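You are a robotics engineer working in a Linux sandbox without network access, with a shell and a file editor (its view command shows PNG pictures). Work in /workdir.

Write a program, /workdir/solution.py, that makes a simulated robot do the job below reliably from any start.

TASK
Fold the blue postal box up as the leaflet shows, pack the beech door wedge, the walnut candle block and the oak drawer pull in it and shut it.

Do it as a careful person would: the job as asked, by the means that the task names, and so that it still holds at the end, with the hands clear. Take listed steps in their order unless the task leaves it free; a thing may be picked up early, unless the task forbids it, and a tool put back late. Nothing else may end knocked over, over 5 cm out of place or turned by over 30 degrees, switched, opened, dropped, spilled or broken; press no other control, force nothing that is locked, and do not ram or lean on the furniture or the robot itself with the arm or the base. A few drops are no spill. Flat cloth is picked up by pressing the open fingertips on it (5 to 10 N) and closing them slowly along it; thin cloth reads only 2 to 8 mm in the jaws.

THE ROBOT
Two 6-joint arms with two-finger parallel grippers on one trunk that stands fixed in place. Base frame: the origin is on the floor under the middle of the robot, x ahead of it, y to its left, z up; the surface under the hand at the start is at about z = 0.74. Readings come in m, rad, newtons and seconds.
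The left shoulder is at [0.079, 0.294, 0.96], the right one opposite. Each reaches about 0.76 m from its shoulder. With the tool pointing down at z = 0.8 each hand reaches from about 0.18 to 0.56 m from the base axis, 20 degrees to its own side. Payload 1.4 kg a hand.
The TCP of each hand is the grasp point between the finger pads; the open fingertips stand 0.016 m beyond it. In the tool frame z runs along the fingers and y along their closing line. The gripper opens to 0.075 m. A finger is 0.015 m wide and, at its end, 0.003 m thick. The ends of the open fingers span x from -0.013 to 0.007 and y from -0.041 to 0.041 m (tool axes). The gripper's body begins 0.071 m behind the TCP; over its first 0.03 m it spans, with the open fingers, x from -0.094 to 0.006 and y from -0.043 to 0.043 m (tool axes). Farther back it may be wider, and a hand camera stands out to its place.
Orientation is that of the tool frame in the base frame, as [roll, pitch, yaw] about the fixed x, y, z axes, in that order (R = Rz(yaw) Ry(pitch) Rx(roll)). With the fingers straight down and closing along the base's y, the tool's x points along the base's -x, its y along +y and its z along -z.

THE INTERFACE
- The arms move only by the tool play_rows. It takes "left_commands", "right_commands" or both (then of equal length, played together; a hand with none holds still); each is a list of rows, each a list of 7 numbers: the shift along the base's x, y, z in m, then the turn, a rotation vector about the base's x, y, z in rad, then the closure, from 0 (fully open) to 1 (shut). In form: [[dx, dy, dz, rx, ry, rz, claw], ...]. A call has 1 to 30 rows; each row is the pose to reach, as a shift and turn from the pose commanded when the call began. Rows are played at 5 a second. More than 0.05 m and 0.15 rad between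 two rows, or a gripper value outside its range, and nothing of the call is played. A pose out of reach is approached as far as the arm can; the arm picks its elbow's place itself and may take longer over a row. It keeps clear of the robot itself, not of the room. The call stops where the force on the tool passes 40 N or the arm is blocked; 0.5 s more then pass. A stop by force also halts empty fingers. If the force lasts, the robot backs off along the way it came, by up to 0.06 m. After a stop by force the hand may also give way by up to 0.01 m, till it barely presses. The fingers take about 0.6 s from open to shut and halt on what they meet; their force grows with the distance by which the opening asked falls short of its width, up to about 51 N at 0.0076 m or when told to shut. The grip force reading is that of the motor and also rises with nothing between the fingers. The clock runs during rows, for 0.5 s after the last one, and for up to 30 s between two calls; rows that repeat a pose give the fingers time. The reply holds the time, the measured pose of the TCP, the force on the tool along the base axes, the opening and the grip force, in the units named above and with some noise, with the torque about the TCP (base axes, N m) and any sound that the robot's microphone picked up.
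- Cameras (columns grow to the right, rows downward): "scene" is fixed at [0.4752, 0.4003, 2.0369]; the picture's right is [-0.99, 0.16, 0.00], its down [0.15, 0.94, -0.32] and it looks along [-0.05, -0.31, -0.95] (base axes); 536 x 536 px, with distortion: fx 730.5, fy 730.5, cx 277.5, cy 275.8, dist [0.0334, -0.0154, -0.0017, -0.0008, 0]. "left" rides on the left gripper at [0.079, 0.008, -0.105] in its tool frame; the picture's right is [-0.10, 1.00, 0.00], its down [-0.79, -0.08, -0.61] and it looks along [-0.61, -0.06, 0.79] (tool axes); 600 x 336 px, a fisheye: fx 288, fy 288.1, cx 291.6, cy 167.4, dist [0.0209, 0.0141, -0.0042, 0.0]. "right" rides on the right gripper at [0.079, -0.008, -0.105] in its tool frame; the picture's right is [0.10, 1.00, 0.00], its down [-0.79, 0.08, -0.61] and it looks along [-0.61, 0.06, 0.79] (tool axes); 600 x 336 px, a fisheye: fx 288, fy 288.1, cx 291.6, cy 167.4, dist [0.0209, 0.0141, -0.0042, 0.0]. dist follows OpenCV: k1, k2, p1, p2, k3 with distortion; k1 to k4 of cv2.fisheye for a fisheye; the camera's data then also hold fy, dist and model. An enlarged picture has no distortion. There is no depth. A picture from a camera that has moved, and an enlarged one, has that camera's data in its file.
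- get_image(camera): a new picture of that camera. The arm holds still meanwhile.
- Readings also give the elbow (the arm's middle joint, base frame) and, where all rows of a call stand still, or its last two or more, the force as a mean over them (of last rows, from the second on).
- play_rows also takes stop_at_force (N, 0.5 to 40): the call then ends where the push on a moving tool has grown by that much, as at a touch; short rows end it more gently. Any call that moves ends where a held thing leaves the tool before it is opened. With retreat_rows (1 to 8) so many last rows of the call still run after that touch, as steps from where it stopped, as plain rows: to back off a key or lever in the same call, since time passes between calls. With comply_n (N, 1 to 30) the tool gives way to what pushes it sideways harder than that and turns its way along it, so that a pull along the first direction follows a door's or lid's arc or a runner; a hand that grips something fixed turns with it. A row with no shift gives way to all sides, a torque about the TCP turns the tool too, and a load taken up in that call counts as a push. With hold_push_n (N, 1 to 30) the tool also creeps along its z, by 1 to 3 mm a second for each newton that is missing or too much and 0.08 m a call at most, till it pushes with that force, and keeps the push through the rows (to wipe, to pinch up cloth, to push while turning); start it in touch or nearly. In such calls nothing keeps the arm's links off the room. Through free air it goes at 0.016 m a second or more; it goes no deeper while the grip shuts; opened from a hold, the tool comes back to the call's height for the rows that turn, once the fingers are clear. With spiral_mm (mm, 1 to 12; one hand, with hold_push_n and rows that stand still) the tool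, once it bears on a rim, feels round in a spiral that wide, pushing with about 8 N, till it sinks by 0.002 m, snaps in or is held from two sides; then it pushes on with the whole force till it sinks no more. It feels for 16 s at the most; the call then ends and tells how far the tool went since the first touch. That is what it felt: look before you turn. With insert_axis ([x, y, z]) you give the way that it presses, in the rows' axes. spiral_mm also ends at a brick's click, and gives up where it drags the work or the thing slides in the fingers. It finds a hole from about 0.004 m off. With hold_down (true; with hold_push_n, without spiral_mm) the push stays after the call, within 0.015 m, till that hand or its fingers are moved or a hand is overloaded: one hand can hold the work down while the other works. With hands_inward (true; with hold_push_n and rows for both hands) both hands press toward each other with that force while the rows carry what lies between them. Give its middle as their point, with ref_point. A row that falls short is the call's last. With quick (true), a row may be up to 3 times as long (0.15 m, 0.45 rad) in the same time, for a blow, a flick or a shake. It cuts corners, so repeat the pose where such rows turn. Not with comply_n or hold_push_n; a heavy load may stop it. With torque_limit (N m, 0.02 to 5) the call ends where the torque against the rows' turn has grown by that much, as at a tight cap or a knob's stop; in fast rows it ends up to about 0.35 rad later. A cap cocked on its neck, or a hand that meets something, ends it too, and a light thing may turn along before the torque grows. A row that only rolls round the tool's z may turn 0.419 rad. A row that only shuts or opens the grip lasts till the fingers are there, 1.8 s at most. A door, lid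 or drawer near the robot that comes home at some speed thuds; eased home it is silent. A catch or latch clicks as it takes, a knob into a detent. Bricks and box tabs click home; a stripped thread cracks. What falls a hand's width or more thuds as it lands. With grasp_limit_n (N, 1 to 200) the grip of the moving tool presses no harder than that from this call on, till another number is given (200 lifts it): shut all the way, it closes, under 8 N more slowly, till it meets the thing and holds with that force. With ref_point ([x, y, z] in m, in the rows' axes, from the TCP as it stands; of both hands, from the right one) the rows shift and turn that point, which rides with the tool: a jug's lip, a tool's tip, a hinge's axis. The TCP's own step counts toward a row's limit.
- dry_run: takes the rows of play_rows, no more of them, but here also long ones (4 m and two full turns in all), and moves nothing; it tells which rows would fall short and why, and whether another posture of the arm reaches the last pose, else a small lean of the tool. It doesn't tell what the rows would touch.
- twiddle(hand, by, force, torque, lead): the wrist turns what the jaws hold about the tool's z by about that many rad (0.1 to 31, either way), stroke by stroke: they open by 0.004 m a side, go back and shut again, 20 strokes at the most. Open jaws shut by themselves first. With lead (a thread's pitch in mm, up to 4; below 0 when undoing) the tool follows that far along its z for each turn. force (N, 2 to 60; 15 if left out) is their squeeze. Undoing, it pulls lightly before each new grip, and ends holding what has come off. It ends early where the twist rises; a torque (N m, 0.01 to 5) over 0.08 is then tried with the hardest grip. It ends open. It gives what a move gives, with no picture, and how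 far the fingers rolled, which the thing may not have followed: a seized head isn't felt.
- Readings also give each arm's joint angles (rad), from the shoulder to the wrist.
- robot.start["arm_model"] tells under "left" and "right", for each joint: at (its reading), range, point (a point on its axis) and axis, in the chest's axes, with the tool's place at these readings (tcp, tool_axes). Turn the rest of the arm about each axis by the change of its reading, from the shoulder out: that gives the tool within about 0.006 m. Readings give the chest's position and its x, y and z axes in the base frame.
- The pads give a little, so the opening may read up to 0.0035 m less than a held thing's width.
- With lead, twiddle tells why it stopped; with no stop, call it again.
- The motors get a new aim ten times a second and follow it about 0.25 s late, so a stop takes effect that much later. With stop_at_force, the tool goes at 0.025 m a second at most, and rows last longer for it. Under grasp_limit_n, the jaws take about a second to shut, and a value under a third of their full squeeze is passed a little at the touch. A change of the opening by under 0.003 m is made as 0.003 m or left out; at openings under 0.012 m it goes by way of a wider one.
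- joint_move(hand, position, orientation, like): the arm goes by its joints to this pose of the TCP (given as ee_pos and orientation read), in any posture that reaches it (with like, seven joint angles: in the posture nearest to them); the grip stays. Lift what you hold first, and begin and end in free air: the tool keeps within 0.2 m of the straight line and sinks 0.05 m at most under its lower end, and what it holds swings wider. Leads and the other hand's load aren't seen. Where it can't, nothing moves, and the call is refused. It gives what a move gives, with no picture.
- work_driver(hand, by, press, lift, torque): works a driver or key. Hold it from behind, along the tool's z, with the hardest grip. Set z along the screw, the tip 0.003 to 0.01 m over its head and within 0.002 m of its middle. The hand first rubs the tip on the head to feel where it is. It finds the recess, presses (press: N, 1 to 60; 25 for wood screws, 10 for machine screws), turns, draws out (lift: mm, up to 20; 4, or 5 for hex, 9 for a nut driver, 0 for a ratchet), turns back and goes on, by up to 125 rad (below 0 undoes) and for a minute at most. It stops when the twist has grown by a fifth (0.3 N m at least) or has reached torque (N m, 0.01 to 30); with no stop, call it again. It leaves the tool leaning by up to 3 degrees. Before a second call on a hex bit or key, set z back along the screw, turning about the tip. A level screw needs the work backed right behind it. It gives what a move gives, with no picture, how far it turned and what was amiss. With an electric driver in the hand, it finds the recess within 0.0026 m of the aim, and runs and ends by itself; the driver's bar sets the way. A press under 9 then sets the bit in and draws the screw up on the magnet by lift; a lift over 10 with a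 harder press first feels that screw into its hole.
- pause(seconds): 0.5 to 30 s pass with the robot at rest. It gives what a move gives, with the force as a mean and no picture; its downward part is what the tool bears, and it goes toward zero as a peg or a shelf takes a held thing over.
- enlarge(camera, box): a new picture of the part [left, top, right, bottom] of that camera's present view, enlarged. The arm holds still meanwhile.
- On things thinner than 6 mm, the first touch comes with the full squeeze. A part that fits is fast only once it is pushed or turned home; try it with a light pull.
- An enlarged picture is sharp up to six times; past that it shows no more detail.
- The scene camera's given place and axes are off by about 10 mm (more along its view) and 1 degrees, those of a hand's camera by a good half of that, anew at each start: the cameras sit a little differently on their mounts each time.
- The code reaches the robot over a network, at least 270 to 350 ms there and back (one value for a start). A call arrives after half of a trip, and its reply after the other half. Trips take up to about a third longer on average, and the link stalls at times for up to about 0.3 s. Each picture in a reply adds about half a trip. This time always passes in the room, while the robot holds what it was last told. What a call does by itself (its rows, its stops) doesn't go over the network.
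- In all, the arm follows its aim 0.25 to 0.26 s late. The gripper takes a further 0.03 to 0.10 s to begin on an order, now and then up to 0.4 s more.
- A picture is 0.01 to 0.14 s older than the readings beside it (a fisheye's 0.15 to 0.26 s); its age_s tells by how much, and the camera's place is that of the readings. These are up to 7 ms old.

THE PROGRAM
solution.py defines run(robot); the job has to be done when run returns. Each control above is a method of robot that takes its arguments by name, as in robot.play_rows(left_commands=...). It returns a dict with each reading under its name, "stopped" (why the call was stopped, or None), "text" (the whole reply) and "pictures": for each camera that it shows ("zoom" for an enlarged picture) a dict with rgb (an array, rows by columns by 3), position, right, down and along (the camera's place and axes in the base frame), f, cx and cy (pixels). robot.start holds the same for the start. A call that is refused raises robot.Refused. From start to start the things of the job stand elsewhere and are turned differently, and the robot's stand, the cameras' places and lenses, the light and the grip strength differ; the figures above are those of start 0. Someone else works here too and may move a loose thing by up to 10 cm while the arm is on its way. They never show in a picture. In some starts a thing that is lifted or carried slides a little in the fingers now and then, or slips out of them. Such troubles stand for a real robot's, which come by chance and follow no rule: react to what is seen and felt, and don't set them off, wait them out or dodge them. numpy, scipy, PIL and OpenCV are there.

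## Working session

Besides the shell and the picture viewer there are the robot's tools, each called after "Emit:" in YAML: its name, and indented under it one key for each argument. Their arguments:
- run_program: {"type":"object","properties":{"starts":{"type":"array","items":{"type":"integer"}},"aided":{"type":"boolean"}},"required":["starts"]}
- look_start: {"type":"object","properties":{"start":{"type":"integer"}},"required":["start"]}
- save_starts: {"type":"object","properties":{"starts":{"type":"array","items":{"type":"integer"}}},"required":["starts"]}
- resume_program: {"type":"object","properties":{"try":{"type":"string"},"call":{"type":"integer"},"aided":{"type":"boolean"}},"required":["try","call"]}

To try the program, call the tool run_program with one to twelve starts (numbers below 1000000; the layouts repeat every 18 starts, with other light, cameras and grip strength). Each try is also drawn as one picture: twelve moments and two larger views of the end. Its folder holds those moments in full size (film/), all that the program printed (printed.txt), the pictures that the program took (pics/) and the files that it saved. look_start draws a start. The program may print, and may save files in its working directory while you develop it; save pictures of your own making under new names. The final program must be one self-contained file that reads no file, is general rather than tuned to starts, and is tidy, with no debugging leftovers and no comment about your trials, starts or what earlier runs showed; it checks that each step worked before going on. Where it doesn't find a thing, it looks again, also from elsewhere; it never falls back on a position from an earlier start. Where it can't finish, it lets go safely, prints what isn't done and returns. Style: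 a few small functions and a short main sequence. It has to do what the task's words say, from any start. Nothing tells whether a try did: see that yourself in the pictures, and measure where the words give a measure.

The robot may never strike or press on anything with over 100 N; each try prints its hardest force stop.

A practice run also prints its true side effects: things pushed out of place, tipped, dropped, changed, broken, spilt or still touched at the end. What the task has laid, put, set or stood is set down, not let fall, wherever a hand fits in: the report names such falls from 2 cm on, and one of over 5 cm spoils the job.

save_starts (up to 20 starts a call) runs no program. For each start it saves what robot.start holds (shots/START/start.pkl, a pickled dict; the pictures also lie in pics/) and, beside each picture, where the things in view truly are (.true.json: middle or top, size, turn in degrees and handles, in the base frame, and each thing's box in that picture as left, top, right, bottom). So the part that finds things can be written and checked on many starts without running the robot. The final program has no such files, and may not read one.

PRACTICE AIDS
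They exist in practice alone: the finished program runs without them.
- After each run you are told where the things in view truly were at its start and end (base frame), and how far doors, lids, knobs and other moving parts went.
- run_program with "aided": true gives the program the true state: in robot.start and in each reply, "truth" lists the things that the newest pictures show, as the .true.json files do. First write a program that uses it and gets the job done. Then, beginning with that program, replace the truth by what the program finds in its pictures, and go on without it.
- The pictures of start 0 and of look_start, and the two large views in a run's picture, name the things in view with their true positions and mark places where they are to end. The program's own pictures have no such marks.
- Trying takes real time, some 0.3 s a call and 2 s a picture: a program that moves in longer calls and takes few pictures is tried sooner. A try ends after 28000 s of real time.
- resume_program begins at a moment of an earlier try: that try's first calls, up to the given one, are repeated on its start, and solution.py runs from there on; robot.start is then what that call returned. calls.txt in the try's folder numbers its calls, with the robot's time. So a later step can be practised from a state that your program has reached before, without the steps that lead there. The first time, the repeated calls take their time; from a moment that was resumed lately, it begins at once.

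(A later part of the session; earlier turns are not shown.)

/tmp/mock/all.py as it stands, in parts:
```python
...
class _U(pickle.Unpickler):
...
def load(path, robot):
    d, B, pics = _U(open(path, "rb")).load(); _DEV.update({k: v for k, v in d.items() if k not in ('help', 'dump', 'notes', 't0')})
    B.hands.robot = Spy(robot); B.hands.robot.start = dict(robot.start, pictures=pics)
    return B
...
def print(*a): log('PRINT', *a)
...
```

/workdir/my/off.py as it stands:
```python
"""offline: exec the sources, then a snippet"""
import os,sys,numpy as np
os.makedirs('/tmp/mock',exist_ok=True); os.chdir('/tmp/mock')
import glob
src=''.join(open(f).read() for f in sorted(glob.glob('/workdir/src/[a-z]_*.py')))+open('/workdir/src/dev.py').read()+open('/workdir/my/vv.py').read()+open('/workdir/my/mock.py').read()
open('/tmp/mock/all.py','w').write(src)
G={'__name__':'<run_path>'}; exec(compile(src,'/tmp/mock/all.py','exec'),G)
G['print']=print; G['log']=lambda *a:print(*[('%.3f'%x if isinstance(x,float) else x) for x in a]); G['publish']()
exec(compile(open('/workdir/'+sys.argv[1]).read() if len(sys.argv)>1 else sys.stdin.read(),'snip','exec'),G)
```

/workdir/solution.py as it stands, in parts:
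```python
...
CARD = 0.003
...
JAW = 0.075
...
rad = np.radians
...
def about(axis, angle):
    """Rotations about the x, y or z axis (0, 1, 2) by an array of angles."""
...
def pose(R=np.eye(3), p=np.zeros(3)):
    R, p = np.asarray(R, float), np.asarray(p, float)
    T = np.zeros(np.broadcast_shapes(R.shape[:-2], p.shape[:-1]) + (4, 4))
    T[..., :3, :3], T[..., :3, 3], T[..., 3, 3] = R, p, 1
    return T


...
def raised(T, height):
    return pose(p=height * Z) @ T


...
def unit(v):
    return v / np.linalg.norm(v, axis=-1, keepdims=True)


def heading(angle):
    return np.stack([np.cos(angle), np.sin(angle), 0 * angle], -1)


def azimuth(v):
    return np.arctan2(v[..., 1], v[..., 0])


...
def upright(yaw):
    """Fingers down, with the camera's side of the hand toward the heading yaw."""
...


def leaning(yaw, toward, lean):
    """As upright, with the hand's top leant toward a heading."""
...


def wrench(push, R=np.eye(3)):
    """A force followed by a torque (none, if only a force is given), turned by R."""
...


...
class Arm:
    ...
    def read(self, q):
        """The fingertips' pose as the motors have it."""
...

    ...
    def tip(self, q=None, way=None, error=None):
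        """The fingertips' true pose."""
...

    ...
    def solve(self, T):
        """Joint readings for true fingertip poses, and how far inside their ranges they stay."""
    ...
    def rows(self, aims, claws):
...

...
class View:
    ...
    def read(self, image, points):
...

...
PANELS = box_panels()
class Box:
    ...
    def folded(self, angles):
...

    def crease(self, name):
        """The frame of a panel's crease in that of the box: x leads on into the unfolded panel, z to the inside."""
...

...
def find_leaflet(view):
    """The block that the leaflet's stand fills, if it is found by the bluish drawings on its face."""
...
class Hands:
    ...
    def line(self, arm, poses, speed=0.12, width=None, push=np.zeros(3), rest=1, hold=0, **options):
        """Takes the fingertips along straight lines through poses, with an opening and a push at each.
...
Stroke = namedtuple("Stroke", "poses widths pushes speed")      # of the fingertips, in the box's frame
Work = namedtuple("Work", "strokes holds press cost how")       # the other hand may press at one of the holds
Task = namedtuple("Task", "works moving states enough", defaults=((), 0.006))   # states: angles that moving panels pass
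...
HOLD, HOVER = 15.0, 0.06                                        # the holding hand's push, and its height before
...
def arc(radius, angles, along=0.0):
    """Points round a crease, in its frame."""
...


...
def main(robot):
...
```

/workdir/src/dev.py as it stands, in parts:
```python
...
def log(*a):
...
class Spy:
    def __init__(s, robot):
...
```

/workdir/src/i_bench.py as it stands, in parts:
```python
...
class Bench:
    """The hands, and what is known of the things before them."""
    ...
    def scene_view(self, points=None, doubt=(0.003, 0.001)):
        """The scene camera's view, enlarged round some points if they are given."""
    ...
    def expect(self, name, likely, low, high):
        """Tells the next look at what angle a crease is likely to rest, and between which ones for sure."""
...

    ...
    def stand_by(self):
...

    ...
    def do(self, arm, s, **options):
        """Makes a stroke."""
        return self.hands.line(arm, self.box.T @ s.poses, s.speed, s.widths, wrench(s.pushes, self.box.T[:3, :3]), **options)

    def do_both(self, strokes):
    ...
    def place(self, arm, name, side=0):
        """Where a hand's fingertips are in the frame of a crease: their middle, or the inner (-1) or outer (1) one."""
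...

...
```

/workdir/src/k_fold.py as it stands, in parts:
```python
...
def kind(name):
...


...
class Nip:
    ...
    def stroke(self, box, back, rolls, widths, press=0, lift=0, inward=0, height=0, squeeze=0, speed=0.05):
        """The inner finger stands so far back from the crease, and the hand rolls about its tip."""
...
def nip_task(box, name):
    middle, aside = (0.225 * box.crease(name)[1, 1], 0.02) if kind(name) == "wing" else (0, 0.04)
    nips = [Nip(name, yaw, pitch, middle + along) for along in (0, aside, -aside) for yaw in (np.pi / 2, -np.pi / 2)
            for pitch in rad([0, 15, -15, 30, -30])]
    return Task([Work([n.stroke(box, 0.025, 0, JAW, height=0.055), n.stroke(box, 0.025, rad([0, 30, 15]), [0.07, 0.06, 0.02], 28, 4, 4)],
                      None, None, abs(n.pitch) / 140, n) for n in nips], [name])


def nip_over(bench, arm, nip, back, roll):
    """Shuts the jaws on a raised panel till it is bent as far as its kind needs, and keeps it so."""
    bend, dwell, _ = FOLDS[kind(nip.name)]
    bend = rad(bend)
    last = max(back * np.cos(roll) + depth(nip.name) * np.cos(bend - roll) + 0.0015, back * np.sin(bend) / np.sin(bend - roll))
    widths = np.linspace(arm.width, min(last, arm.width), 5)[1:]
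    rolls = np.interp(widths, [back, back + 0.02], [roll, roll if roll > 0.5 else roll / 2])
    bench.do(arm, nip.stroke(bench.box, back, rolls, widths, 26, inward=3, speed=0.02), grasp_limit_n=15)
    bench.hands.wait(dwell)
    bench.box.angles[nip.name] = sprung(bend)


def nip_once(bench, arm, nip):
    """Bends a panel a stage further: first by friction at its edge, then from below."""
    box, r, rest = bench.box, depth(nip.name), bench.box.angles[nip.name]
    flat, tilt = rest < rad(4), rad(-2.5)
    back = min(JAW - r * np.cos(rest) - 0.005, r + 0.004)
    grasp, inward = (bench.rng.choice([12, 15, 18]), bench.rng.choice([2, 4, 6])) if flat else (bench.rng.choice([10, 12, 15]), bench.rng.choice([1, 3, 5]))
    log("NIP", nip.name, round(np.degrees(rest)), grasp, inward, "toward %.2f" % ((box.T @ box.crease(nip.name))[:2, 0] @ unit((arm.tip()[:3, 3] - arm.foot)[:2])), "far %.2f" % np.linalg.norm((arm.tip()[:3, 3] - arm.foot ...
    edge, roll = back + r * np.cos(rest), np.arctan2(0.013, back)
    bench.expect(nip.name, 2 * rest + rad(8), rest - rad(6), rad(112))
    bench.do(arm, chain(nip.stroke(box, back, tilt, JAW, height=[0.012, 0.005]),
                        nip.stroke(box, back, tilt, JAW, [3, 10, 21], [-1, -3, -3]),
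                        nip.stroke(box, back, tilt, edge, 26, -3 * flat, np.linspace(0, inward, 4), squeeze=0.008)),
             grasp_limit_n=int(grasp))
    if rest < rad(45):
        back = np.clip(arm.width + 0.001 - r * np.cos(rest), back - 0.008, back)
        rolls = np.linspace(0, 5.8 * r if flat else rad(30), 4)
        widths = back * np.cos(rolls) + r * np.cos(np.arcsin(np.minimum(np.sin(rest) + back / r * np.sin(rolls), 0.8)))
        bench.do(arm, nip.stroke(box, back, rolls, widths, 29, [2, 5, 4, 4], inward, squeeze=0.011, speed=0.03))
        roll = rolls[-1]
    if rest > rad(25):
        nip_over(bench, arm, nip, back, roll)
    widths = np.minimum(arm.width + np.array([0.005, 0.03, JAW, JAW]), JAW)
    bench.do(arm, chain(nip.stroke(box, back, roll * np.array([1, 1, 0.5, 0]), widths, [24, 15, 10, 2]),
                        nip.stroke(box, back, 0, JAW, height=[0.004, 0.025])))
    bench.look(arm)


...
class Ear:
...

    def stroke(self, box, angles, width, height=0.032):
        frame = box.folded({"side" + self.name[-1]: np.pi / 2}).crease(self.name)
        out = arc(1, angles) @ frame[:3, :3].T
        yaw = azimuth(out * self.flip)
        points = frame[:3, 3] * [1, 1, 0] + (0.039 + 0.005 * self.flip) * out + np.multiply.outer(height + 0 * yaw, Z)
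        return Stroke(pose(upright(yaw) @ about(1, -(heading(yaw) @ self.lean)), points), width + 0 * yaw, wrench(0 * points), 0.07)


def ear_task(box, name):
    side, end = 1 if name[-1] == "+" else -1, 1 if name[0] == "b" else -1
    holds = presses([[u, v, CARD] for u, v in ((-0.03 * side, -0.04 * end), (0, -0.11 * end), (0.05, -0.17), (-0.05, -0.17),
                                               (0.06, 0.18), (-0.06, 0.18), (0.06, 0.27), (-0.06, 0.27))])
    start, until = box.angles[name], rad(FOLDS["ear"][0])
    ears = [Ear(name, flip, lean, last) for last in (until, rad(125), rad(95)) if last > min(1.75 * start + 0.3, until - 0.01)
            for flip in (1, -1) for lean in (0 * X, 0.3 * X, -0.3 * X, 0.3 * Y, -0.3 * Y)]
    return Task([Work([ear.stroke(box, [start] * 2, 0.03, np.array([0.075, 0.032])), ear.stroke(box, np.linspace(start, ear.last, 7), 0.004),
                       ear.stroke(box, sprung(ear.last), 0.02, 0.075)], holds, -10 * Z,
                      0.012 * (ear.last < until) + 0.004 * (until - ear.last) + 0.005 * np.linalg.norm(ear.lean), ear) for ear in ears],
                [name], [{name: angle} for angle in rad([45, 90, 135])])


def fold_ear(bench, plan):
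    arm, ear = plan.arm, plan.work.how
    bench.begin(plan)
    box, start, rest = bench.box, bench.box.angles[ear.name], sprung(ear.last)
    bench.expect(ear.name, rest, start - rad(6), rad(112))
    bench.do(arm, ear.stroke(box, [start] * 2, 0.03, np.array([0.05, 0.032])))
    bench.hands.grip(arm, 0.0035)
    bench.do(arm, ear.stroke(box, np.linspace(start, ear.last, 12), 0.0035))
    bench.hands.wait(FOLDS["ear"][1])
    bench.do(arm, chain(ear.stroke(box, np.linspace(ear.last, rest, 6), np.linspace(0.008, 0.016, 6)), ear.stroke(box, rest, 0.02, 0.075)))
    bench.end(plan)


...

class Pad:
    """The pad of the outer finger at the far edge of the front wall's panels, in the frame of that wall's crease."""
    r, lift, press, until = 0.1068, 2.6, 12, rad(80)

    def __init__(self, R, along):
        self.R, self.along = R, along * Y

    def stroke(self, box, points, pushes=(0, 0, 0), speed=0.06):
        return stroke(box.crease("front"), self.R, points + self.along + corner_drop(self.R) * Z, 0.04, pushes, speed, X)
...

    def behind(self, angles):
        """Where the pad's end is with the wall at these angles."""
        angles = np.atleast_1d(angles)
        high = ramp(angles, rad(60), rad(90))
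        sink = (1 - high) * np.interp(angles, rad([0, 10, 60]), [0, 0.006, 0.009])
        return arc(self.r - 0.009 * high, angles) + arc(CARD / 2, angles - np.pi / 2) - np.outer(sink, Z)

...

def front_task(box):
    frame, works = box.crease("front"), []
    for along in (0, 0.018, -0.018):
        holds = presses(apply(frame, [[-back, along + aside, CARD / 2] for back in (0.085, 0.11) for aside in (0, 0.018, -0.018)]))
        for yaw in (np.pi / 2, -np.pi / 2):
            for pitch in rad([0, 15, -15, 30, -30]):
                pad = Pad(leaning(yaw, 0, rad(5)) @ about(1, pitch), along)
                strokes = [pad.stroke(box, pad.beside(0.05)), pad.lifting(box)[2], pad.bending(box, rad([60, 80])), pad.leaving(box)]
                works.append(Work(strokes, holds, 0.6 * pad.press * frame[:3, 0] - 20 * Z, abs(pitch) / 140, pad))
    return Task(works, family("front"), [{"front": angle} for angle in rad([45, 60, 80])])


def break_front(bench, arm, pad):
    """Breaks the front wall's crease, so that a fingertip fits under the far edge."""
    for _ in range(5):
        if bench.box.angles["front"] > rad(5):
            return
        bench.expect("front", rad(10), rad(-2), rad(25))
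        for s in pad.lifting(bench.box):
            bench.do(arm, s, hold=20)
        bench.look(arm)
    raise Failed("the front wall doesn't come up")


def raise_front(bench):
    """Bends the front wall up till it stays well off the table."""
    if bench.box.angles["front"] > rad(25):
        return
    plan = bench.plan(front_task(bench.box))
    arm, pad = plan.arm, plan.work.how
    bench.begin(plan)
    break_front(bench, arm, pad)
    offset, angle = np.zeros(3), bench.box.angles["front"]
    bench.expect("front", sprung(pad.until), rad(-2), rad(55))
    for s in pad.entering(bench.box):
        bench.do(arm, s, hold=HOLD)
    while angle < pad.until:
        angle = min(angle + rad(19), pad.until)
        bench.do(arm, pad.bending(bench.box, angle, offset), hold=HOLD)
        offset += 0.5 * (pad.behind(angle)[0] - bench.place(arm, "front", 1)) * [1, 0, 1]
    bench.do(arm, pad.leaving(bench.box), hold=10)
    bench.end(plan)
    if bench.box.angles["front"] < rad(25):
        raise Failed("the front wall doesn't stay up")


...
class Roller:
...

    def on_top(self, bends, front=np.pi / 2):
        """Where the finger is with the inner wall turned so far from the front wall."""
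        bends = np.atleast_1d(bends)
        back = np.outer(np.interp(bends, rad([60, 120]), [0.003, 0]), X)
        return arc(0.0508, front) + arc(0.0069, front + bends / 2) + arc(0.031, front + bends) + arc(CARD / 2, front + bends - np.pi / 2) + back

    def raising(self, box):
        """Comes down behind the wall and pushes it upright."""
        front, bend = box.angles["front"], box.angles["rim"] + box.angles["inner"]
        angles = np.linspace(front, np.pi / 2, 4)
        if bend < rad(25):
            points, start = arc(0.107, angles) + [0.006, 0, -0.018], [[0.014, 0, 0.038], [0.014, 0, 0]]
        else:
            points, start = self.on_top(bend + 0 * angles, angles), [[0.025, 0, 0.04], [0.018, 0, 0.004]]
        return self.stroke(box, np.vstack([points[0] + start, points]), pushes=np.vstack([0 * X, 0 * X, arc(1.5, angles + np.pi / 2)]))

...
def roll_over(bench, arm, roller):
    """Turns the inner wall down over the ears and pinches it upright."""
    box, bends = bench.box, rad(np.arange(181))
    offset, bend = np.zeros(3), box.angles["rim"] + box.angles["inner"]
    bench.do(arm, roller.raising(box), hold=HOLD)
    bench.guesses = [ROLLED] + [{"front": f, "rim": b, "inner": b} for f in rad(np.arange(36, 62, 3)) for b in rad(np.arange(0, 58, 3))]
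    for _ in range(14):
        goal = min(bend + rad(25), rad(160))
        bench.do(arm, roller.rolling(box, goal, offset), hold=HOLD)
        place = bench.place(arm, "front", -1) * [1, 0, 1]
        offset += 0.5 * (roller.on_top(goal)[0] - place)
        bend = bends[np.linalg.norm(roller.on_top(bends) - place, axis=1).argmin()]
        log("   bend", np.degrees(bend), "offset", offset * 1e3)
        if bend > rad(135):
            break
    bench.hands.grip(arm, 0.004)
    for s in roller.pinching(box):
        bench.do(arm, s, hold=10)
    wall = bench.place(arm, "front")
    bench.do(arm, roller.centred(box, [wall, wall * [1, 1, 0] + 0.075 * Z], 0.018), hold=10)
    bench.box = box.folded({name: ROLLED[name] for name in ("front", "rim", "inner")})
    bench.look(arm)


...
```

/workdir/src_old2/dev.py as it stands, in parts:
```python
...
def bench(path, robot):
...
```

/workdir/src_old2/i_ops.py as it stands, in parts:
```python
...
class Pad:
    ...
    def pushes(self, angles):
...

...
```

View /workdir/my/a.png

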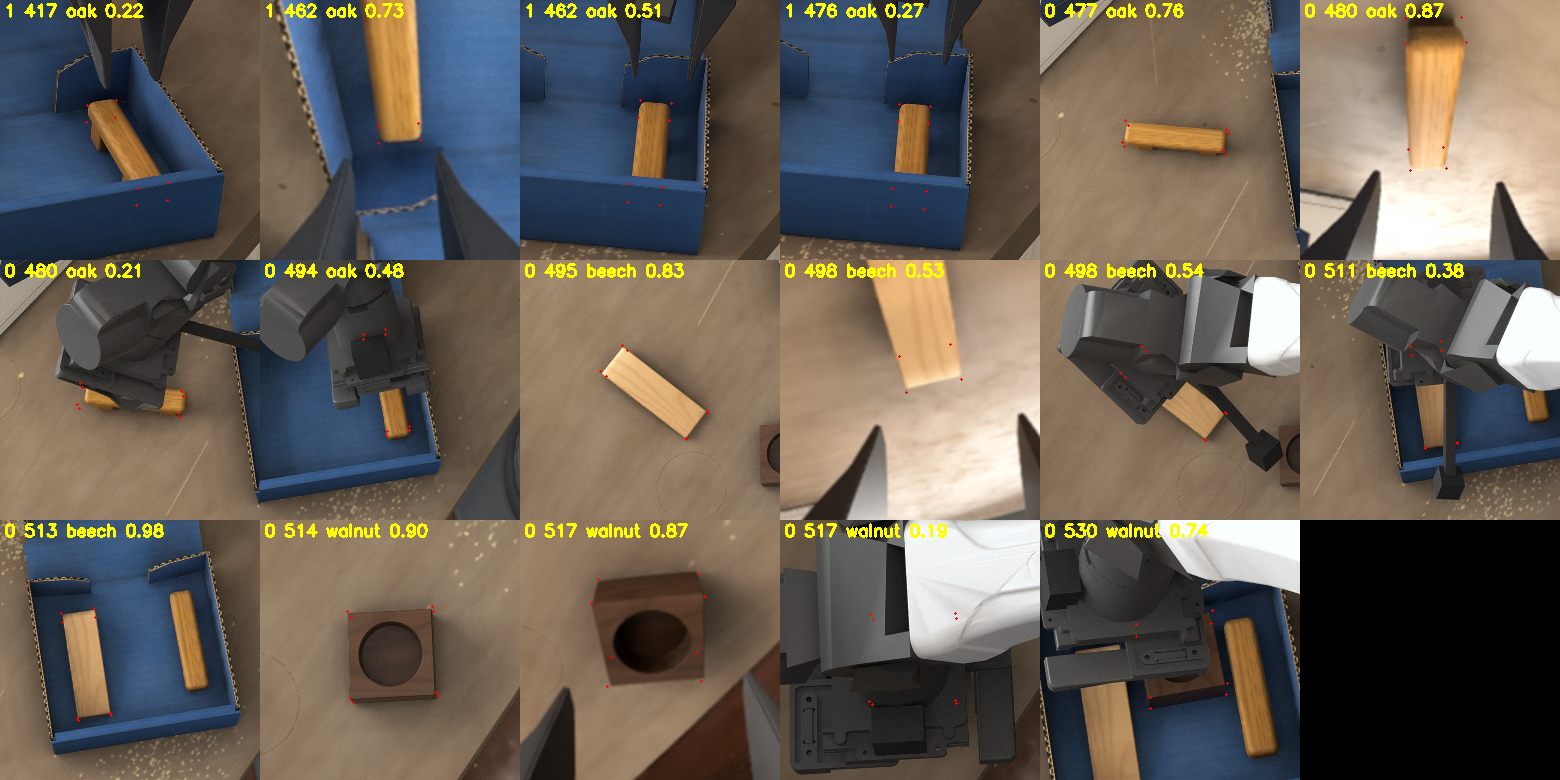

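```bash
cd /workdir; cat my/nipstat.py | head -40; python3 my/nipstat.py 056 "r['rest']>=4 and r['rest']<60" | cut -c1-170 | head -70
```

```text
import re,sys,glob,numpy as np
rows=[]
for d in sorted(glob.glob('/workdir/runs/%s_*'%sys.argv[1])):
    L=open(d+'/log.txt').read().split('\n'); st={}; cur=None
    for l in L:
        for k,v in re.findall(r'([a-zA-Z+\-]+)=(-?\d+)\b',l): st[k]=int(v)
        m=re.search(r'box=\((-?\d+), (-?\d+), (-?[\d.]+)',l)
        if m: st['box']=np.array([float(x) for x in m.groups()])
        m=re.search(r'NIP (\S+) (-?\d+) (\d+) (\d+) toward (\S+) far (\S+) pitch (\S+)',l)
        if m: cur=dict(s=d.split('start')[1],name=m[1],rest=int(m[2]),G=int(m[3]),inw=int(m[4]),tow=float(m[5]),far=float(m[6]),pitch=m[7],b0=st['box'].copy(),ang=[],w=[],drag=[],stop=0); continue
        if cur and 'TEXT' in l and 'stopped' in l: cur['stop']=1
        if cur and '  at ' in l:
            cur['ang'].append(st.get(cur['name'],0)); cur['w'].append(int(re.search(r' w(\d+)',l)[1]))
            v=0 if cur['name'][:4]=='side' else 225 if cur['name'][:4]=='wing' else 300
            P=lambda b:b[:2]+v*np.array([-np.sin(np.radians(b[2])),np.cos(np.radians(b[2]))])
            y=np.radians(cur['b0'][2]); u=np.array([np.cos(y),np.sin(y)]); inw={'+':-u,'-':u,'p':np.array([u[1],-u[0]])}[cur['name'][-1]]
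            cur['drag'].append(int(round((P(st['box'])-P(cur['b0']))@inw)))
        if cur and re.search('look share|LOOK',l): rows.append(cur); cur=None
sel=eval('lambda r:'+(sys.argv[2] if len(sys.argv)>2 else 'True'))
for r in sorted(filter(sel,rows),key=lambda r:(r['name'][:4],r['G'],r['inw'])):
    print(r['s'],r['name'],r['rest'],'G%d i%d t%+.1f f%.2f p%s'%(r['G'],r['inw'],r['tow'],r['far'],r['pitch']),'a',*r['ang'],'w',*r['w'][:-1],'d',*r['drag'],'STOP'*r['stop'])
1 flap 30 G10 i1 t-0.0 f0.36 p0 a 30 100 101 57 w 67 41 41 d -2 -2 -2 -2 
0 flap 8 G10 i5 t-0.1 f0.33 p0 a 9 62 28 w 67 56 d -2 -2 -2 
0 flap 29 G12 i5 t-0.1 f0.33 p0 a 28 100 100 56 w 67 40 40 d -3 -3 -3 -3 
1 flap 9 G15 i3 t-0.0 f0.36 p0 a 9 61 30 w 69 51 d -2 1 1 
12 side- 31 G10 i1 t+0.9 f0.45 p15 a 31 92 134 80 w 71 43 16 d 0 0 0 2 
2 side+ 39 G10 i1 t-0.1 f0.43 p0 a 44 99 137 82 w 63 42 16 d -3 -3 -3 -3 
3 side- 29 G10 i1 t+0.2 f0.44 p0 a 28 75 69 36 w 65 47 40 d -3 -1 6 9 
3 side+ 7 G10 i1 t-0.9 f0.38 p30 a 7 46 18 w 63 58 d -1 0 -1 
3 side+ 37 G10 i1 t-0.9 f0.38 p30 a 39 94 125 60 w 63 41 15 d 0 0 2 -1 
7 side- 9 G10 i1 t+0.9 f0.42 p15 a 8 48 20 w 69 55 d -2 -1 2 
12 side- 22 G10 i3 t+0.9 f0.45 p15 a 22 62 30 w 67 50 d -2 3 4 
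4 side- 20 G10 i3 t+1.0 f0.38 p30 a 22 60 29 w 71 50 d -1 4 6 
4 side+ 4 G10 i3 t-0.4 f0.34 p0 a 6 7 7 w 64 52 d -2 0 0 
4 side+ 17 G10 i3 t-0.5 f0.34 p0 a 18 53 23 w 61 48 d -1 2 2 
4 side+ 27 G10 i3 t-0.5 f0.34 p0 a 27 65 66 36 w 63 44 41 d -2 1 11 11 
0 side- 8 G10 i5 t+0.5 f0.40 p0 a 9 44 18 w 70 55 d -2 8 10 
1 side+ 7 G10 i5 t+0.5 f0.40 p0 a 7 50 21 w 67 61 d -2 -2 -1 
12 side+ 27 G10 i5 t-0.8 f0.38 p-30 a 28 71 70 37 w 63 47 43 d -1 0 3 4 
2 side+ 10 G10 i5 t-0.1 f0.43 p0 a 9 51 22 w 67 56 d -2 -1 -1 
3 side- 8 G10 i5 t+0.2 f0.44 p0 a 7 46 19 w 66 54 d -3 1 1 
7 side+ 6 G10 i5 t-0.5 f0.33 p0 a 7 50 20 w 65 60 d -1 -1 -1 
7 side+ 30 G10 i5 t-0.5 f0.33 p0 a 30 89 131 81 w 63 42 14 d -2 -2 -2 -2 
9 side+ 31 G10 i5 t-0.9 f0.23 p30 a 32 90 133 81 w 64 44 15 d -1 -1 -1 -1 
9 side- 32 G10 i5 t+1.0 f0.41 p30 a 32 96 135 66 w 72 45 18 d 0 0 1 1 
0 side- 29 G12 i1 t+0.5 f0.39 p0 a 30 79 110 65 w 70 46 15 d -2 2 8 10 
0 side+ 8 G12 i1 t-0.6 f0.36 p0 a 8 34 12 w 75 55 d 0 1 13 
12 side+ 6 G12 i1 t-0.8 f0.38 p-30 a 6 46 19 w 63 58 d -1 -1 -2 
2 side- 4 G12 i1 t+0.5 f0.48 p0 a 7 46 19 w 69 57 d -2 -1 -1 
4 side+ 22 G12 i1 t-0.5 f0.34 p0 a 23 60 27 w 63 47 d -2 0 0 
7 side- 31 G12 i1 t+0.9 f0.42 p15 a 40 94 135 81 w 63 42 13 d -2 -2 -2 1 
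1 side+ 30 G12 i3 t+0.5 f0.40 p0 a 31 90 131 81 w 68 43 16 d -2 -1 -1 -1 
1 side- 7 G12 i3 t+0.0 f0.35 p0 a 8 50 21 w 70 56 d -2 -1 -1 STOP
12 side+ 36 G12 i3 t-0.8 f0.38 p-30 a 37 90 122 72 w 72 45 18 d 0 -2 -2 -2 STOP
12 side- 8 G12 i3 t+0.9 f0.45 p15 a 8 50 21 w 70 60 d -1 0 1 
3 side- 37 G12 i3 t+0.2 f0.44 p0 a 42 99 137 84 w 63 40 16 d -1 -2 -2 -1 
3 side+ 28 G12 i3 t-0.9 f0.38 p30 a 27 73 63 36 w 62 48 43 d 0 0 7 9 STOP
7 side+ 21 G12 i3 t-0.5 f0.33 p0 a 21 64 30 w 65 50 d -2 0 0 
9 side+ 21 G12 i3 t-0.9 f0.23 p30 a 22 66 31 w 64 53 d -2 -2 -2 
0 side- 18 G12 i5 t+0.5 f0.40 p0 a 19 59 28 w 72 54 d -1 8 14 
4 side- 29 G12 i5 t+1.0 f0.38 p30 a 40 89 112 68 w 61 44 24 d -1 -1 3 -3 
7 side- 21 G12 i5 t+0.9 f0.42 p15 a 21 65 30 w 67 53 d 0 0 3 
1 side- 21 G15 i1 t+0.1 f0.35 p0 a 21 68 34 w 70 51 d -3 1 1 
12 side+ 18 G15 i1 t-0.8 f0.38 p-30 a 19 61 28 w 72 52 d -1 -2 -2 STOP
4 side+ 36 G15 i1 t-0.5 f0.34 p0 a 36 87 118 69 w 61 40 13 d -1 -1 -1 -1 
9 side+ 6 G15 i1 t-0.9 f0.23 p30 a 8 49 21 w 66 55 d -2 -2 -2 
0 side+ 23 G15 i3 t-0.5 f0.33 p0 a 24 65 31 w 64 47 d -1 3 3 
1 side+ 22 G15 i3 t+0.5 f0.40 p0 a 21 62 30 w 68 50 d -2 4 4 
2 side- 19 G15 i3 t+0.5 f0.48 p0 a 20 60 27 w 67 51 d -3 1 1 
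2 side- 28 G15 i3 t+0.5 f0.49 p0 a 37 91 136 81 w 63 43 12 d -3 -3 -3 -3 
3 side+ 19 G15 i3 t-0.9 f0.38 p30 a 19 60 27 w 64 50 d -1 0 0 
4 side- 8 G15 i3 t+1.0 f0.38 p30 a 10 48 20 w 69 55 d -2 1 2 
9 side- 8 G15 i3 t+1.0 f0.42 p30 a 9 48 22 w 70 57 d -2 1 2 
9 side- 21 G15 i3 t+1.0 f0.42 p30 a 23 66 31 w 71 52 d -2 1 5 
0 side+ 12 G15 i5 t-0.5 f0.34 p0 a 12 54 24 w 66 56 d -2 -1 0 
0 side+ 32 G15 i5 t-0.5 f0.33 p0 a 32 92 135 81 w 65 42 15 d -1 -1 -1 -2 
1 side- 33 G15 i5 t+0.0 f0.35 p0 a 34 90 125 74 w 71 44 17 d -2 -1 -1 0 STOP
2 side+ 22 G15 i5 t-0.0 f0.43 p0 a 22 80 38 w 68 48 d -3 -3 -2 
3 side- 19 G15 i5 t+0.2 f0.44 p0 a 19 60 28 w 66 50 d -3 1 1 
4 side+ 7 G15 i5 t-0.4 f0.34 p0 a 8 42 18 w 64 51 d 0 4 4 
1 wing+ 7 G10 i1 t-0.9 f0.28 p15 a 8 57 26 w 64 56 d -1 -1 -2 
1 wing+ 24 G10 i1 t-0.9 f0.28 p15 a 26 94 46 w 65 41 d -2 -2 -6 
0 wing+ 25 G10 i3 t-0.9 f0.26 p15 a 25 92 46 w 66 42 d -6 -6 -6 
1 wing- 44 G10 i3 t+1.0 f0.45 p30 a 58 110 168 99 w 63 43 12 d -1 -1 -1 -1 
0 wing+ 46 G12 i1 t-0.9 f0.26 p15 a 46 148 89 w 63 21 d -1 -1 -1 
0 wing- 27 G15 i1 t+0.8 f0.34 p15 a 26 76 115 66 w 70 43 10 d -1 4 12 16 STOP
0 wing+ 8 G15 i1 t-0.9 f0.26 p15 a 8 52 24 w 65 50 d -1 4 4 
1 wing+ 45 G15 i3 t-0.9 f0.28 p15 a 48 155 90 w 62 20 d -1 -1 -1 
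1 wing- 22 G15 i3 t+1.0 f0.45 p30 a 24 91 44 w 71 46 d -5 -5 -4 
0 wing- 6 G15 i5 t+0.8 f0.34 p15 a 9 55 26 w 68 51 d -1 5 7 
1 wing- 6 G15 i5 t+1.0 f0.45 p30 a 7 50 22 w 69 55 d -6 -6 0 
```

```bash
cd /workdir; grep -h "out of reach" runs/05[56]_*/log.txt | sed -e 's/^\[[0-9]* [0-9]*s\]//; s/[0-9]\+/N/g' | sort | uniq -c | sort -rn | cut -c1-330 | head; grep -n "out of reach" runs/056_start0/log.txt | head -3 | cut -c1-300; head -c 1500 runs/056_start0/calls.txt; grep -n "^11[0-9]\b" runs/056_start0/calls.txt | head -3 | cut -c1-300
```

```text
      7  TEXT ["right hand out of reach, approached as far as the arm can: row N (row N: the arm would meet the robot's body; short by N.N m and N.N rad)"]
      6  TEXT ["left hand out of reach, approached as far as the arm can: row N (row N: the arm would meet the robot's body; short by N.N m and N.N rad)"]
97:[96 213s] TEXT ["right hand out of reach, approached as far as the arm can: row 10 (row 10: the arm would meet the robot's body; short by 0.004 m and 0.017 rad)"]
104:[102 224s] TEXT ["right hand out of reach, approached as far as the arm can: row 7 (row 7: the arm would meet the robot's body; short by 0.007 m and 0.017 rad)"]
111:[108 234s] TEXT ["right hand out of reach, approached as far as the arm can: row 6 (row 6: the arm would meet the robot's body; short by 0.007 m and 0.017 rad)"]
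1 0.2 s get_image
2 4.6 s play_rows
3 5.0 s get_image
4 6.4 s enlarge
5 7.0 s enlarge
6 7.7 s enlarge
7 8.4 s enlarge
8 15.6 s play_rows
9 16.9 s play_rows
10 17.2 s get_image
11 21.2 s play_rows
12 21.7 s get_image
13 24.7 s play_rows
14 25.1 s get_image
15 28.8 s play_rows
16 29.3 s get_image
17 33.5 s play_rows
18 33.9 s get_image
19 37.4 s play_rows
20 37.9 s get_image
21 41.1 s play_rows
22 41.5 s get_image
23 48.5 s play_rows
24 48.9 s get_image
25 52.2 s play_rows
26 52.5 s get_image
27 57.0 s play_rows
28 57.5 s get_image
29 62.0 s play_rows
30 62.3 s get_image
31 66.7 s play_rows
32 67.1 s get_image
33 70.0 s play_rows
34 70.5 s get_image
35 73.7 s play_rows
36 74.1 s get_image
37 79.2 s play_rows
38 79.6 s enlarge
39 81.2 s get_image
40 82.7 s enlarge
41 83.3 s enlarge
42 84.0 s enlarge
43 84.6 s enlarge
44 89.2 s play_rows
45 89.5 s get_image
46 90.0 s enlarge
47 94.9 s play_rows
48 97.7 s play_rows
49 100.4 s play_rows
50 100.8 s get_image
51 101.5 s enlarge
52 106.1 s play_rows
53 109.8 s play_rows
54 113.3 s play_rows
55 113.8 s get_image
56 114.4 s enlarge
57 115.5 s get_image
58 120.4 s play_rows
59 124.1 s play_rows
60 127.6 s play_rows
61 128.0 s get_image
62 128.6 s enlarge
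63 129.6 s get_image
64 134.4 s play_rows
65 138.1 s play_rows
66 140.4 s play_rows
67 153.2 s pause
68 156.9 s play_rows
69 157.2 s get_image
70 157.7 s enlarge
71 158.6 s get_image
72 163.4 s play_rows
73 167.4 s play_rows
74 180.3 s pause
75 183.2 s play_rows
76 184.3 s joint_move
77 110:110 239.3 s play_rows
111:111 240.5 s joint_move
112:112 240.9 s get_image
```

```bash
cd /workdir; python3 - <<'E'
import re
p='src/k_fold.py'; s=open(p).read()
s=s.replace('''            for pitch in rad([0, 15, -15, 30, -30])]
    return Task([Work([n.stroke(box, 0.025, 0, JAW, height=0.055)''','''            for pitch in rad([0, 15, -15] if kind(name) == "side" else [0, 15, -15, 30, -30])]
    return Task([Work([n.stroke(box, 0.025, 0, JAW, height=0.055)''')
a=s.index('    grasp, inward = (bench.rng'); b=s.index('    edge, roll = back + r')
s=s[:a]+'''    log("NIP", nip.name, round(np.degrees(rest)), 12, 2, "toward %.2f" % ((box.T @ box.crease(nip.name))[:2, 0] @ unit((arm.tip()[:3, 3] - arm.foot)[:2])), "far %.2f" % np.linalg.norm((arm.tip()[:3, 3] - arm.foot)[:2]), "pitch %.0f" % np.degrees(nip.pitch))
'''+s[b:]
s=s.replace('''                        nip.stroke(box, back, tilt, JAW, [3, 10, 21], [-1, -3, -3]),
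                        nip.stroke(box, back, tilt, edge, 26, -3 * flat, np.linspace(0, inward, 4), squeeze=0.008)),
             grasp_limit_n=int(grasp))''','''                        nip.stroke(box, back, tilt, [JAW, edge, edge, edge], [3, 6, 14, 21], [-1, -3, -3, -3]),
                        nip.stroke(box, back, tilt, edge, 25, -3 * flat, np.linspace(0, 2, 4), squeeze=0.008)),
             grasp_limit_n=12 if flat else 10)''')
s=s.replace('widths, 29, [2, 5, 4, 4], inward, squeeze','widths, 28, [2, 5, 4, 4], 2, squeeze')
s=s.replace('    if rest > rad(25):\n        nip_over','    if rest > rad(32):\n        nip_over')
s=s.replace('widths, 26, inward=3, speed=0.02)','widths, 25, inward=3, speed=0.02)')
# ears
s=s.replace('''    def stroke(self, box, angles, width, height=0.032):
        frame = box.folded({"side" + self.name[-1]: np.pi / 2}).crease(self.name)
        out = arc(1, angles) @ frame[:3, :3].T
        yaw = azimuth(out * self.flip)
        points = frame[:3, 3] * [1, 1, 0] + (0.039 + 0.005 * self.flip) * out + np.multiply.outer(height + 0 * yaw, Z)
        return Stroke(pose(upright(yaw) @ about(1, -(heading(yaw) @ self.lean)), points), width + 0 * yaw, wrench(0 * points), 0.07)
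''','''    def stroke(self, box, angles, width, height=0.032, slack=0):
        """With slack, the jaws allow for the side wall's leaning out."""
        side = "side" + self.name[-1]
        frame = box.folded({side: np.pi / 2}).crease(self.name)
        out = arc(1, angles) @ frame[:3, :3].T
        yaw = azimuth(out * self.flip)
        points = frame[:3, 3] * [1, 1, 0] + (0.039 + 0.005 * self.flip) * out + np.multiply.outer(height + 0 * yaw, Z)
        points += np.multiply.outer(slack * 0.045 * np.cos(box.angles[side]), PANELS[side][2])
        return Stroke(pose(upright(yaw) @ about(1, -(heading(yaw) @ self.lean)), points), width + 0 * yaw, wrench(0 * points), 0.07)

    def entering(self, box, above):
        return self.stroke(box, [box.angles[self.name]] * 2, 0.044, np.array([above, 0.032]), np.array([1, 0.7]))
''')
s=s.replace('ear.stroke(box, [start] * 2, 0.03, np.array([0.075, 0.032]))','ear.entering(box, 0.075)')
s=s.replace('ear.stroke(box, [start] * 2, 0.03, np.array([0.05, 0.032]))','ear.entering(box, 0.05)')
# front wall
a=s.index('class Pad:'); b=s.index('    def __init__(self, R, along):\n        self.R, self.along = R, along * Y')
s=s[:a]+'''def behind_edge(front, bend, sink):
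    """Where a fingertip stands behind the front wall's panels, so far under their far edge, in the frame of that wall's crease.

    The inner wall is turned by bend from the front wall."""
    slope = front + bend
    edge = arc(0.0508, front) + arc(0.0069, front + bend / 2) + arc(0.0491, slope) + arc(CARD / 2, slope - np.pi / 2)
    return edge - arc(sink, np.maximum(slope, np.pi / 2))


def bend_of(box):
    return box.angles["rim"] + box.angles["inner"]


def front_guesses(fronts, bends):
    return [{"front": front, "rim": 0.9 * bend, "inner": 0.1 * bend} for front in rad(fronts) for bend in rad(bends)]


class Pad:
    """The pad of the outer finger at the far edge of the front wall's panels, in the frame of that wall's crease."""
    r, lift, press, until = 0.1068, 2.6, 11, rad(70)

'''+s[b:]
a=s.index('    def behind(self, angles):'); b=s.index('def front_task(box):')
s=s[:a]+'''    def behind(self, box, fronts):
        """Where the pad's end is with the wall pushed to these angles, and its top giving way a little."""
        return behind_edge(fronts, bend_of(box) + rad(16), np.interp(fronts, rad([0, 30]), [0.007, 0.011]))

    def bending(self, box, fronts, offset=0):
        chords = fronts + bend_of(box) / 2 + rad(8)
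        inward, onward = np.interp(chords, rad([10, 30, 55, 75]), [1.3, 1, 0.4, 0]), np.interp(chords, rad([35, 80]), [1.1, 0.7])
        return self.stroke(box, self.behind(box, fronts) + offset, self.lift * (arc(-inward, chords) + arc(onward, chords + np.pi / 2)))

    def leaving(self, box):
        back = self.behind(box, np.linspace(self.until - rad(10), rad(17), 5))
        return self.stroke(box, np.vstack([back, back[-1] * X + (self.r + 0.025) * Z]), speed=0.08)


'''+s[b:]
s=s.replace('pad.bending(box, rad([60, 80]))','pad.bending(box, rad([50, 70]))')
s=s.replace('''        if bench.box.angles["front"] > rad(5):
            return
        bench.expect("front", rad(10), rad(-2), rad(25))
''','''        if bench.box.angles["front"] + bend_of(bench.box) / 2 > rad(7):
            return
        bench.guesses = front_guesses(np.arange(0, 23, 2), np.arange(0, 37, 4))
''')
a=s.index('    offset, angle = np.zeros(3), bench.box.angles["front"]'); b=s.index('    bench.do(arm, pad.leaving(bench.box), hold=10)')
s=s[:a]+'''    box, offset = bench.box, np.zeros(3)
    bench.guesses = front_guesses(np.arange(0, 46, 2.5), np.arange(0, 41, 5))
    for s in pad.entering(box):
        bench.do(arm, s, hold=HOLD)
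    fronts = np.linspace(box.angles["front"] - rad(6), pad.until, 5)
    for step in np.c_[fronts[:-1], fronts[1:]]:
        bench.do(arm, pad.bending(box, step, offset), hold=HOLD)
        offset += 0.5 * (pad.behind(box, step)[1] - bench.place(arm, "front", 1)) * [1, 0, 1]
'''+s[b:]
s=s.replace('''    def on_top(self, bends, front=np.pi / 2):
        """Where the finger is with the inner wall turned so far from the front wall."""
        bends = np.atleast_1d(bends)
        back = np.outer(np.interp(bends, rad([60, 120]), [0.003, 0]), X)
        return arc(0.0508, front) + arc(0.0069, front + bends / 2) + arc(0.031, front + bends) + arc(CARD / 2, front + bends - np.pi / 2) + back
''','''    def on_top(self, bends, front=np.pi / 2):
        """Where the finger is with the inner wall turned so far from the front wall."""
        return behind_edge(front, bends, 0.018) + np.outer(np.interp(bends, rad([60, 120]), [0.003, 0]), X)
''')
a=s.index('        front, bend = box.angles["front"], box.angles["rim"] + box.angles["inner"]'); b=s.index('        return self.stroke(box, np.vstack([points[0] + start')
s=s[:a]+'''        angles = np.linspace(box.angles["front"], np.pi / 2, 4)
        points = self.on_top(bend_of(box) + 0 * angles, angles)
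        start = [[0.017, 0, 0.04], [0.017, 0, 0.002]] + np.maximum(arc(0.054, angles[0]) - points[0], 0) * X
'''+s[b:]
s=s.replace('offset, bend = np.zeros(3), box.angles["rim"] + box.angles["inner"]','offset, bend = np.zeros(3), bend_of(box)')
open(p,'w').write(s)

p='src/i_bench.py'; s=open(p).read()
s=s.replace('''        """Makes a stroke."""
        return self.hands.line(arm, self.box.T @ s.poses, s.speed, s.widths, wrench(s.pushes, self.box.T[:3, :3]), **options)
''','''        """Makes a stroke; one that ends in free air is taken to its end even after a stop."""
        poses = self.box.T @ s.poses
        reply = self.hands.line(arm, poses, s.speed, s.widths, wrench(s.pushes, self.box.T[:3, :3]), **options)
        if reply["stopped"] and not s.pushes[-1].any():
            self.hands.line(arm, [arm.tip(), poses[-1]], s.speed, s.widths[-1], **options)
''')
open(p,'w').write(s)
E
grep -n "bench.do(.*)\[" src/*.py; grep -n "= bench.do" src/*.py
cat > my/probe.py <<'E'
def probe(robot):
    B = Bench(Spy(robot)); B.leaflet = find_leaflet(B.scene_view()); B.stand_by(); rng = np.random.default_rng(1); out = []
    while len(out) < 500:
        arm = B.hands.arms[len(out) % 2]
        R = leaning(rng.uniform(0, 2*np.pi), rng.uniform(0, 2*np.pi), rng.choice([0, rng.uniform(0, .7)]))
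        y, z = np.sign(arm.foot[1]) * rng.uniform(-.15, .25), rng.uniform(.67, .8)
        T = pose(R, [[x, y, z] for x in np.linspace(.38, .14, 9)]); q, m = arm.solve(T)
        if m[:5].min() < .05 or np.abs(np.diff(q, axis=0)).max() > 1: continue
        up = arm.solve(raised(T[0], .1))[0]
        path = np.vstack([np.linspace(arm.aim, up, 8)[1:], q[0], q[-1]])
        try: r = robot.dry_run(**{arm.side + '_commands': arm.rows(path, np.full(9, float(rng.choice([0, 1]))))})
        except robot.Refused as e: log('refused', e); continue
        out.append((arm.side, T[0], T[-1], r['text']))
        if len(out) < 6: log(r['text'])
    B.hands.robot = None
    pickle.dump((B, out), open('probe.pkl', 'wb'))
E
cat > b.sh <<'E'
#!/bin/bash
# usage: b.sh 'python statement(s) for main(robot)' [extra file]
cd /workdir; cat src/[a-z]_*.py src/dev.py $2 > solution.py; printf 'def main(robot):\n    %s\n' "$1" >> solution.py
python3 -c "
import runpy; runpy.run_path('solution.py')" && python3 -m pyflakes solution.py 2>/dev/null | grep -v "redefinition\|imported but" | head
E
sed -i 's/np.full(9, float(rng.choice(\[0, 1\])))/np.zeros(9)/' my/probe.py
./b.sh 'probe(robot)' my/probe.py
```

```text
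src/m_lid.py:67:    bench.do(arm, closer.lifting(box, np.linspace(start, rad(68), 8)[1:], 0, pull=2), hold=HOLD)
src/m_lid.py:102:        bench.do(arm, closer.on_lid(box, *(point + offset)[::2]), hold=HOLD * (k == 0))
```

Emit:
run_program:
  starts: [0]
  aided: true

```text
start 0: the program ran to its end; ended at 199 s after 502 calls; force stops 0; side effects: none; picture: runs/057_start0/film.png
truly, at the start (base frame, m): blue postal box middle [0.325, -0.053, 0.741], turned 152.0 degrees; beech door wedge middle [0.636, 0.159, 0.754], turned 133.0 degrees; blue postal box inside top [0.324, -0.055, 0.743], turned 152.0 degrees; walnut candle block middle [0.519, 0.24, 0.754], turned -7.0 degrees; oak drawer pull middle [0.597, -0.02, 0.754], turned 164.0 degrees; blue postal box inner wall middle [0.401, 0.093, 0.741], turned to -0.0 degrees (shut 90.0, open 0.0); blue postal box right front ear middle [0.275, 0.094, 0.741], turned to -0.0 degrees (shut 90.0, open 0.0); blue postal box back wall middle [0.275, -0.148, 0.741], turned to -0.0 degrees (shut 90.0, open 0.0); blue postal box wall top middle [0.388, 0.067, 0.741], turned to -0.0 degrees (shut 90.0, open 0.0); blue postal box right back ear middle [0.176, -0.096, 0.741], turned to 0.0 degrees (shut 90.0, open 0.0); blue postal box right side middle [0.226, -0.001, 0.741], turned to -0.0 degrees (shut 90.0, open 0.0); blue postal box front wall middle [0.375, 0.042, 0.741], turned to -0.0 degrees (shut 90.0, open 0.0); blue postal box left back ear middle [0.375, -0.2, 0.741], turned to 0.0 degrees (shut 90.0, open 0.0); blue postal box lid middle [0.228, -0.239, 0.741], turned to 0.0 degrees (shut 90.0, open 0.0); blue postal box left side middle [0.424, -0.105, 0.741], turned to 0.0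 degrees (shut 90.0, open 0.0); blue postal box right lid wing middle [0.136, -0.195, 0.741], turned to 0.0 degrees (shut 90.0, open 0.0)
truly, at the end (base frame, m): blue postal box middle [0.325, -0.053, 0.741], turned 152.0 degrees; beech door wedge middle [0.636, 0.159, 0.754], turned 133.0 degrees; blue postal box inside top [0.324, -0.055, 0.743], turned 152.0 degrees; walnut candle block middle [0.519, 0.24, 0.754], turned -7.0 degrees; oak drawer pull middle [0.597, -0.02, 0.754], turned 164.0 degrees; blue postal box lid flap middle [0.183, -0.325, 0.741], turned to 0.0 degrees (shut 90.0, open 0.0); blue postal box left lid wing middle [0.317, -0.289, 0.741], turned to 0.0 degrees (shut 90.0, open 0.0); blue postal box lid middle [0.228, -0.239, 0.741], turned to 0.0 degrees (shut 90.0, open 0.0); blue postal box right lid wing middle [0.136, -0.195, 0.741], turned to 0.0 degrees (shut 90.0, open 0.0); blue postal box left back ear middle [0.375, -0.2, 0.741], turned to 0.0 degrees (shut 90.0, open 0.0); blue postal box back wall middle [0.275, -0.148, 0.741], turned to -0.0 degrees (shut 90.0, open 0.0)
truly, parts that move: blue postal box inner wall turns from 90 (shut) to 0 (open) degrees: -0 at the start, -0 to -0 on the way, -0 at the end; blue postal box right front ear turns from 90 (shut) to 0 (open) degrees: -0 at the start, -0 to -0 on the way, -0 at the end; blue postal box back wall turns from 90 (shut) to 0 (open) degrees: -0 at the start, -0 to -0 on the way, -0 at the end; blue postal box wall top turns from 90 (shut) to 0 (open) degrees: -0 at the start, -0 to -0 on the way, -0 at the end; blue postal box right back ear turns from 90 (shut) to 0 (open) degrees: 0 at the start, 0 to 0 on the way, 0 at the end; blue postal box right side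 turns from 90 (shut) to 0 (open) degrees: -0 at the start, -0 to -0 on the way, -0 at the end; blue postal box front wall turns from 90 (shut) to 0 (open) degrees: -0 at the start, -0 to -0 on the way, -0 at the end; blue postal box left back ear turns from 90 (shut) to 0 (open) degrees: 0 at the start, 0 to 0 on the way, 0 at the end
```

```bash
cd /workdir; head -12 runs/057_start0/log.txt | cut -c1-400; python3 my/off.py <<'E'
import re,collections
B,out=_U(open('/workdir/runs/057_start0/probe.pkl','rb')).load()
print(collections.Counter(re.sub(r'[\d.]+','N',o[3])[:200] for o in out).most_common(8))
E
```

```text
[1 0s] leaflet [ 0.565 -0.236 -2.426] 1.509
[1 0s] route 0 2.985 0.000
[2 5s] left hand would fall short: row 9 (row 9: the arm would meet the robot's body; short by 0.099 m and 0.0 rad; no clear posture reaches the last pose from here; it does with the tool turned by [-0.035, 0.524, 0.017] rad about the base axes)
[2 5s] right hand would fall short: row 9 (row 9: the arm would meet the robot's body; short by 0.125 m and 0.0 rad; no clear posture reaches the last pose from here)
[2 5s] left hand would fall short: row 9 (row 9: the arm would meet the robot's body; short by 0.11 m and 0.0 rad; no clear posture reaches the last pose from here)
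[2 5s] right hand would fall short: row 9 (row 9: the arm would meet the robot's body; short by 0.128 m and 0.0 rad; no clear posture reaches the last pose from here)
[2 5s] left hand would fall short: row 9 (row 9: the arm would meet the robot's body; short by 0.079 m and 0.0 rad; no clear posture reaches the last pose from here)
[("left hand would fall short: row N (row N: the arm would meet the robot's body; short by N m and N rad; no clear posture reaches the last pose from here)", 214), ("right hand would fall short: row N (row N: the arm would meet the robot's body; short by N m and N rad; no clear posture reaches the last pose from here)", 212), ('left hand would fall short: row N, N, N (row N: joint N at its end (N is at the shoulder); short by N m and N rad; no clear posture reaches the last pose from here)', 22), ('right hand would fall short: row N, N, N (row N: joint N at its end (N is at the shoulder); short by N m and N rad; no clear posture reaches the last pose from here)', 16), ('right hand would fall short: row N, N, N, N, N (row N: joint N at its end (N is at the shoulder); short by N m and N rad; no clear posture reaches the last pose from here)', 5), ("right hand would fall short: row N (row N: the arm would meet the robot's body; short by N m and N rad; no clear posture reaches the last pose from here; it does with the tool turned by [-N, N, N] rad", 5), ('right hand would fall short: row N, N, N, N (row N: joint N at its end (N is at the shoulder); short by N m and N rad; no clear posture reaches the last pose from here)', 4), ("left hand would fall short: row N (row N: the arm would meet the robot's body; short by N m and N rad; no clear posture reaches the last pose from here; it does with the tool turned by [-N, N, N] rad ", 3)]
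```

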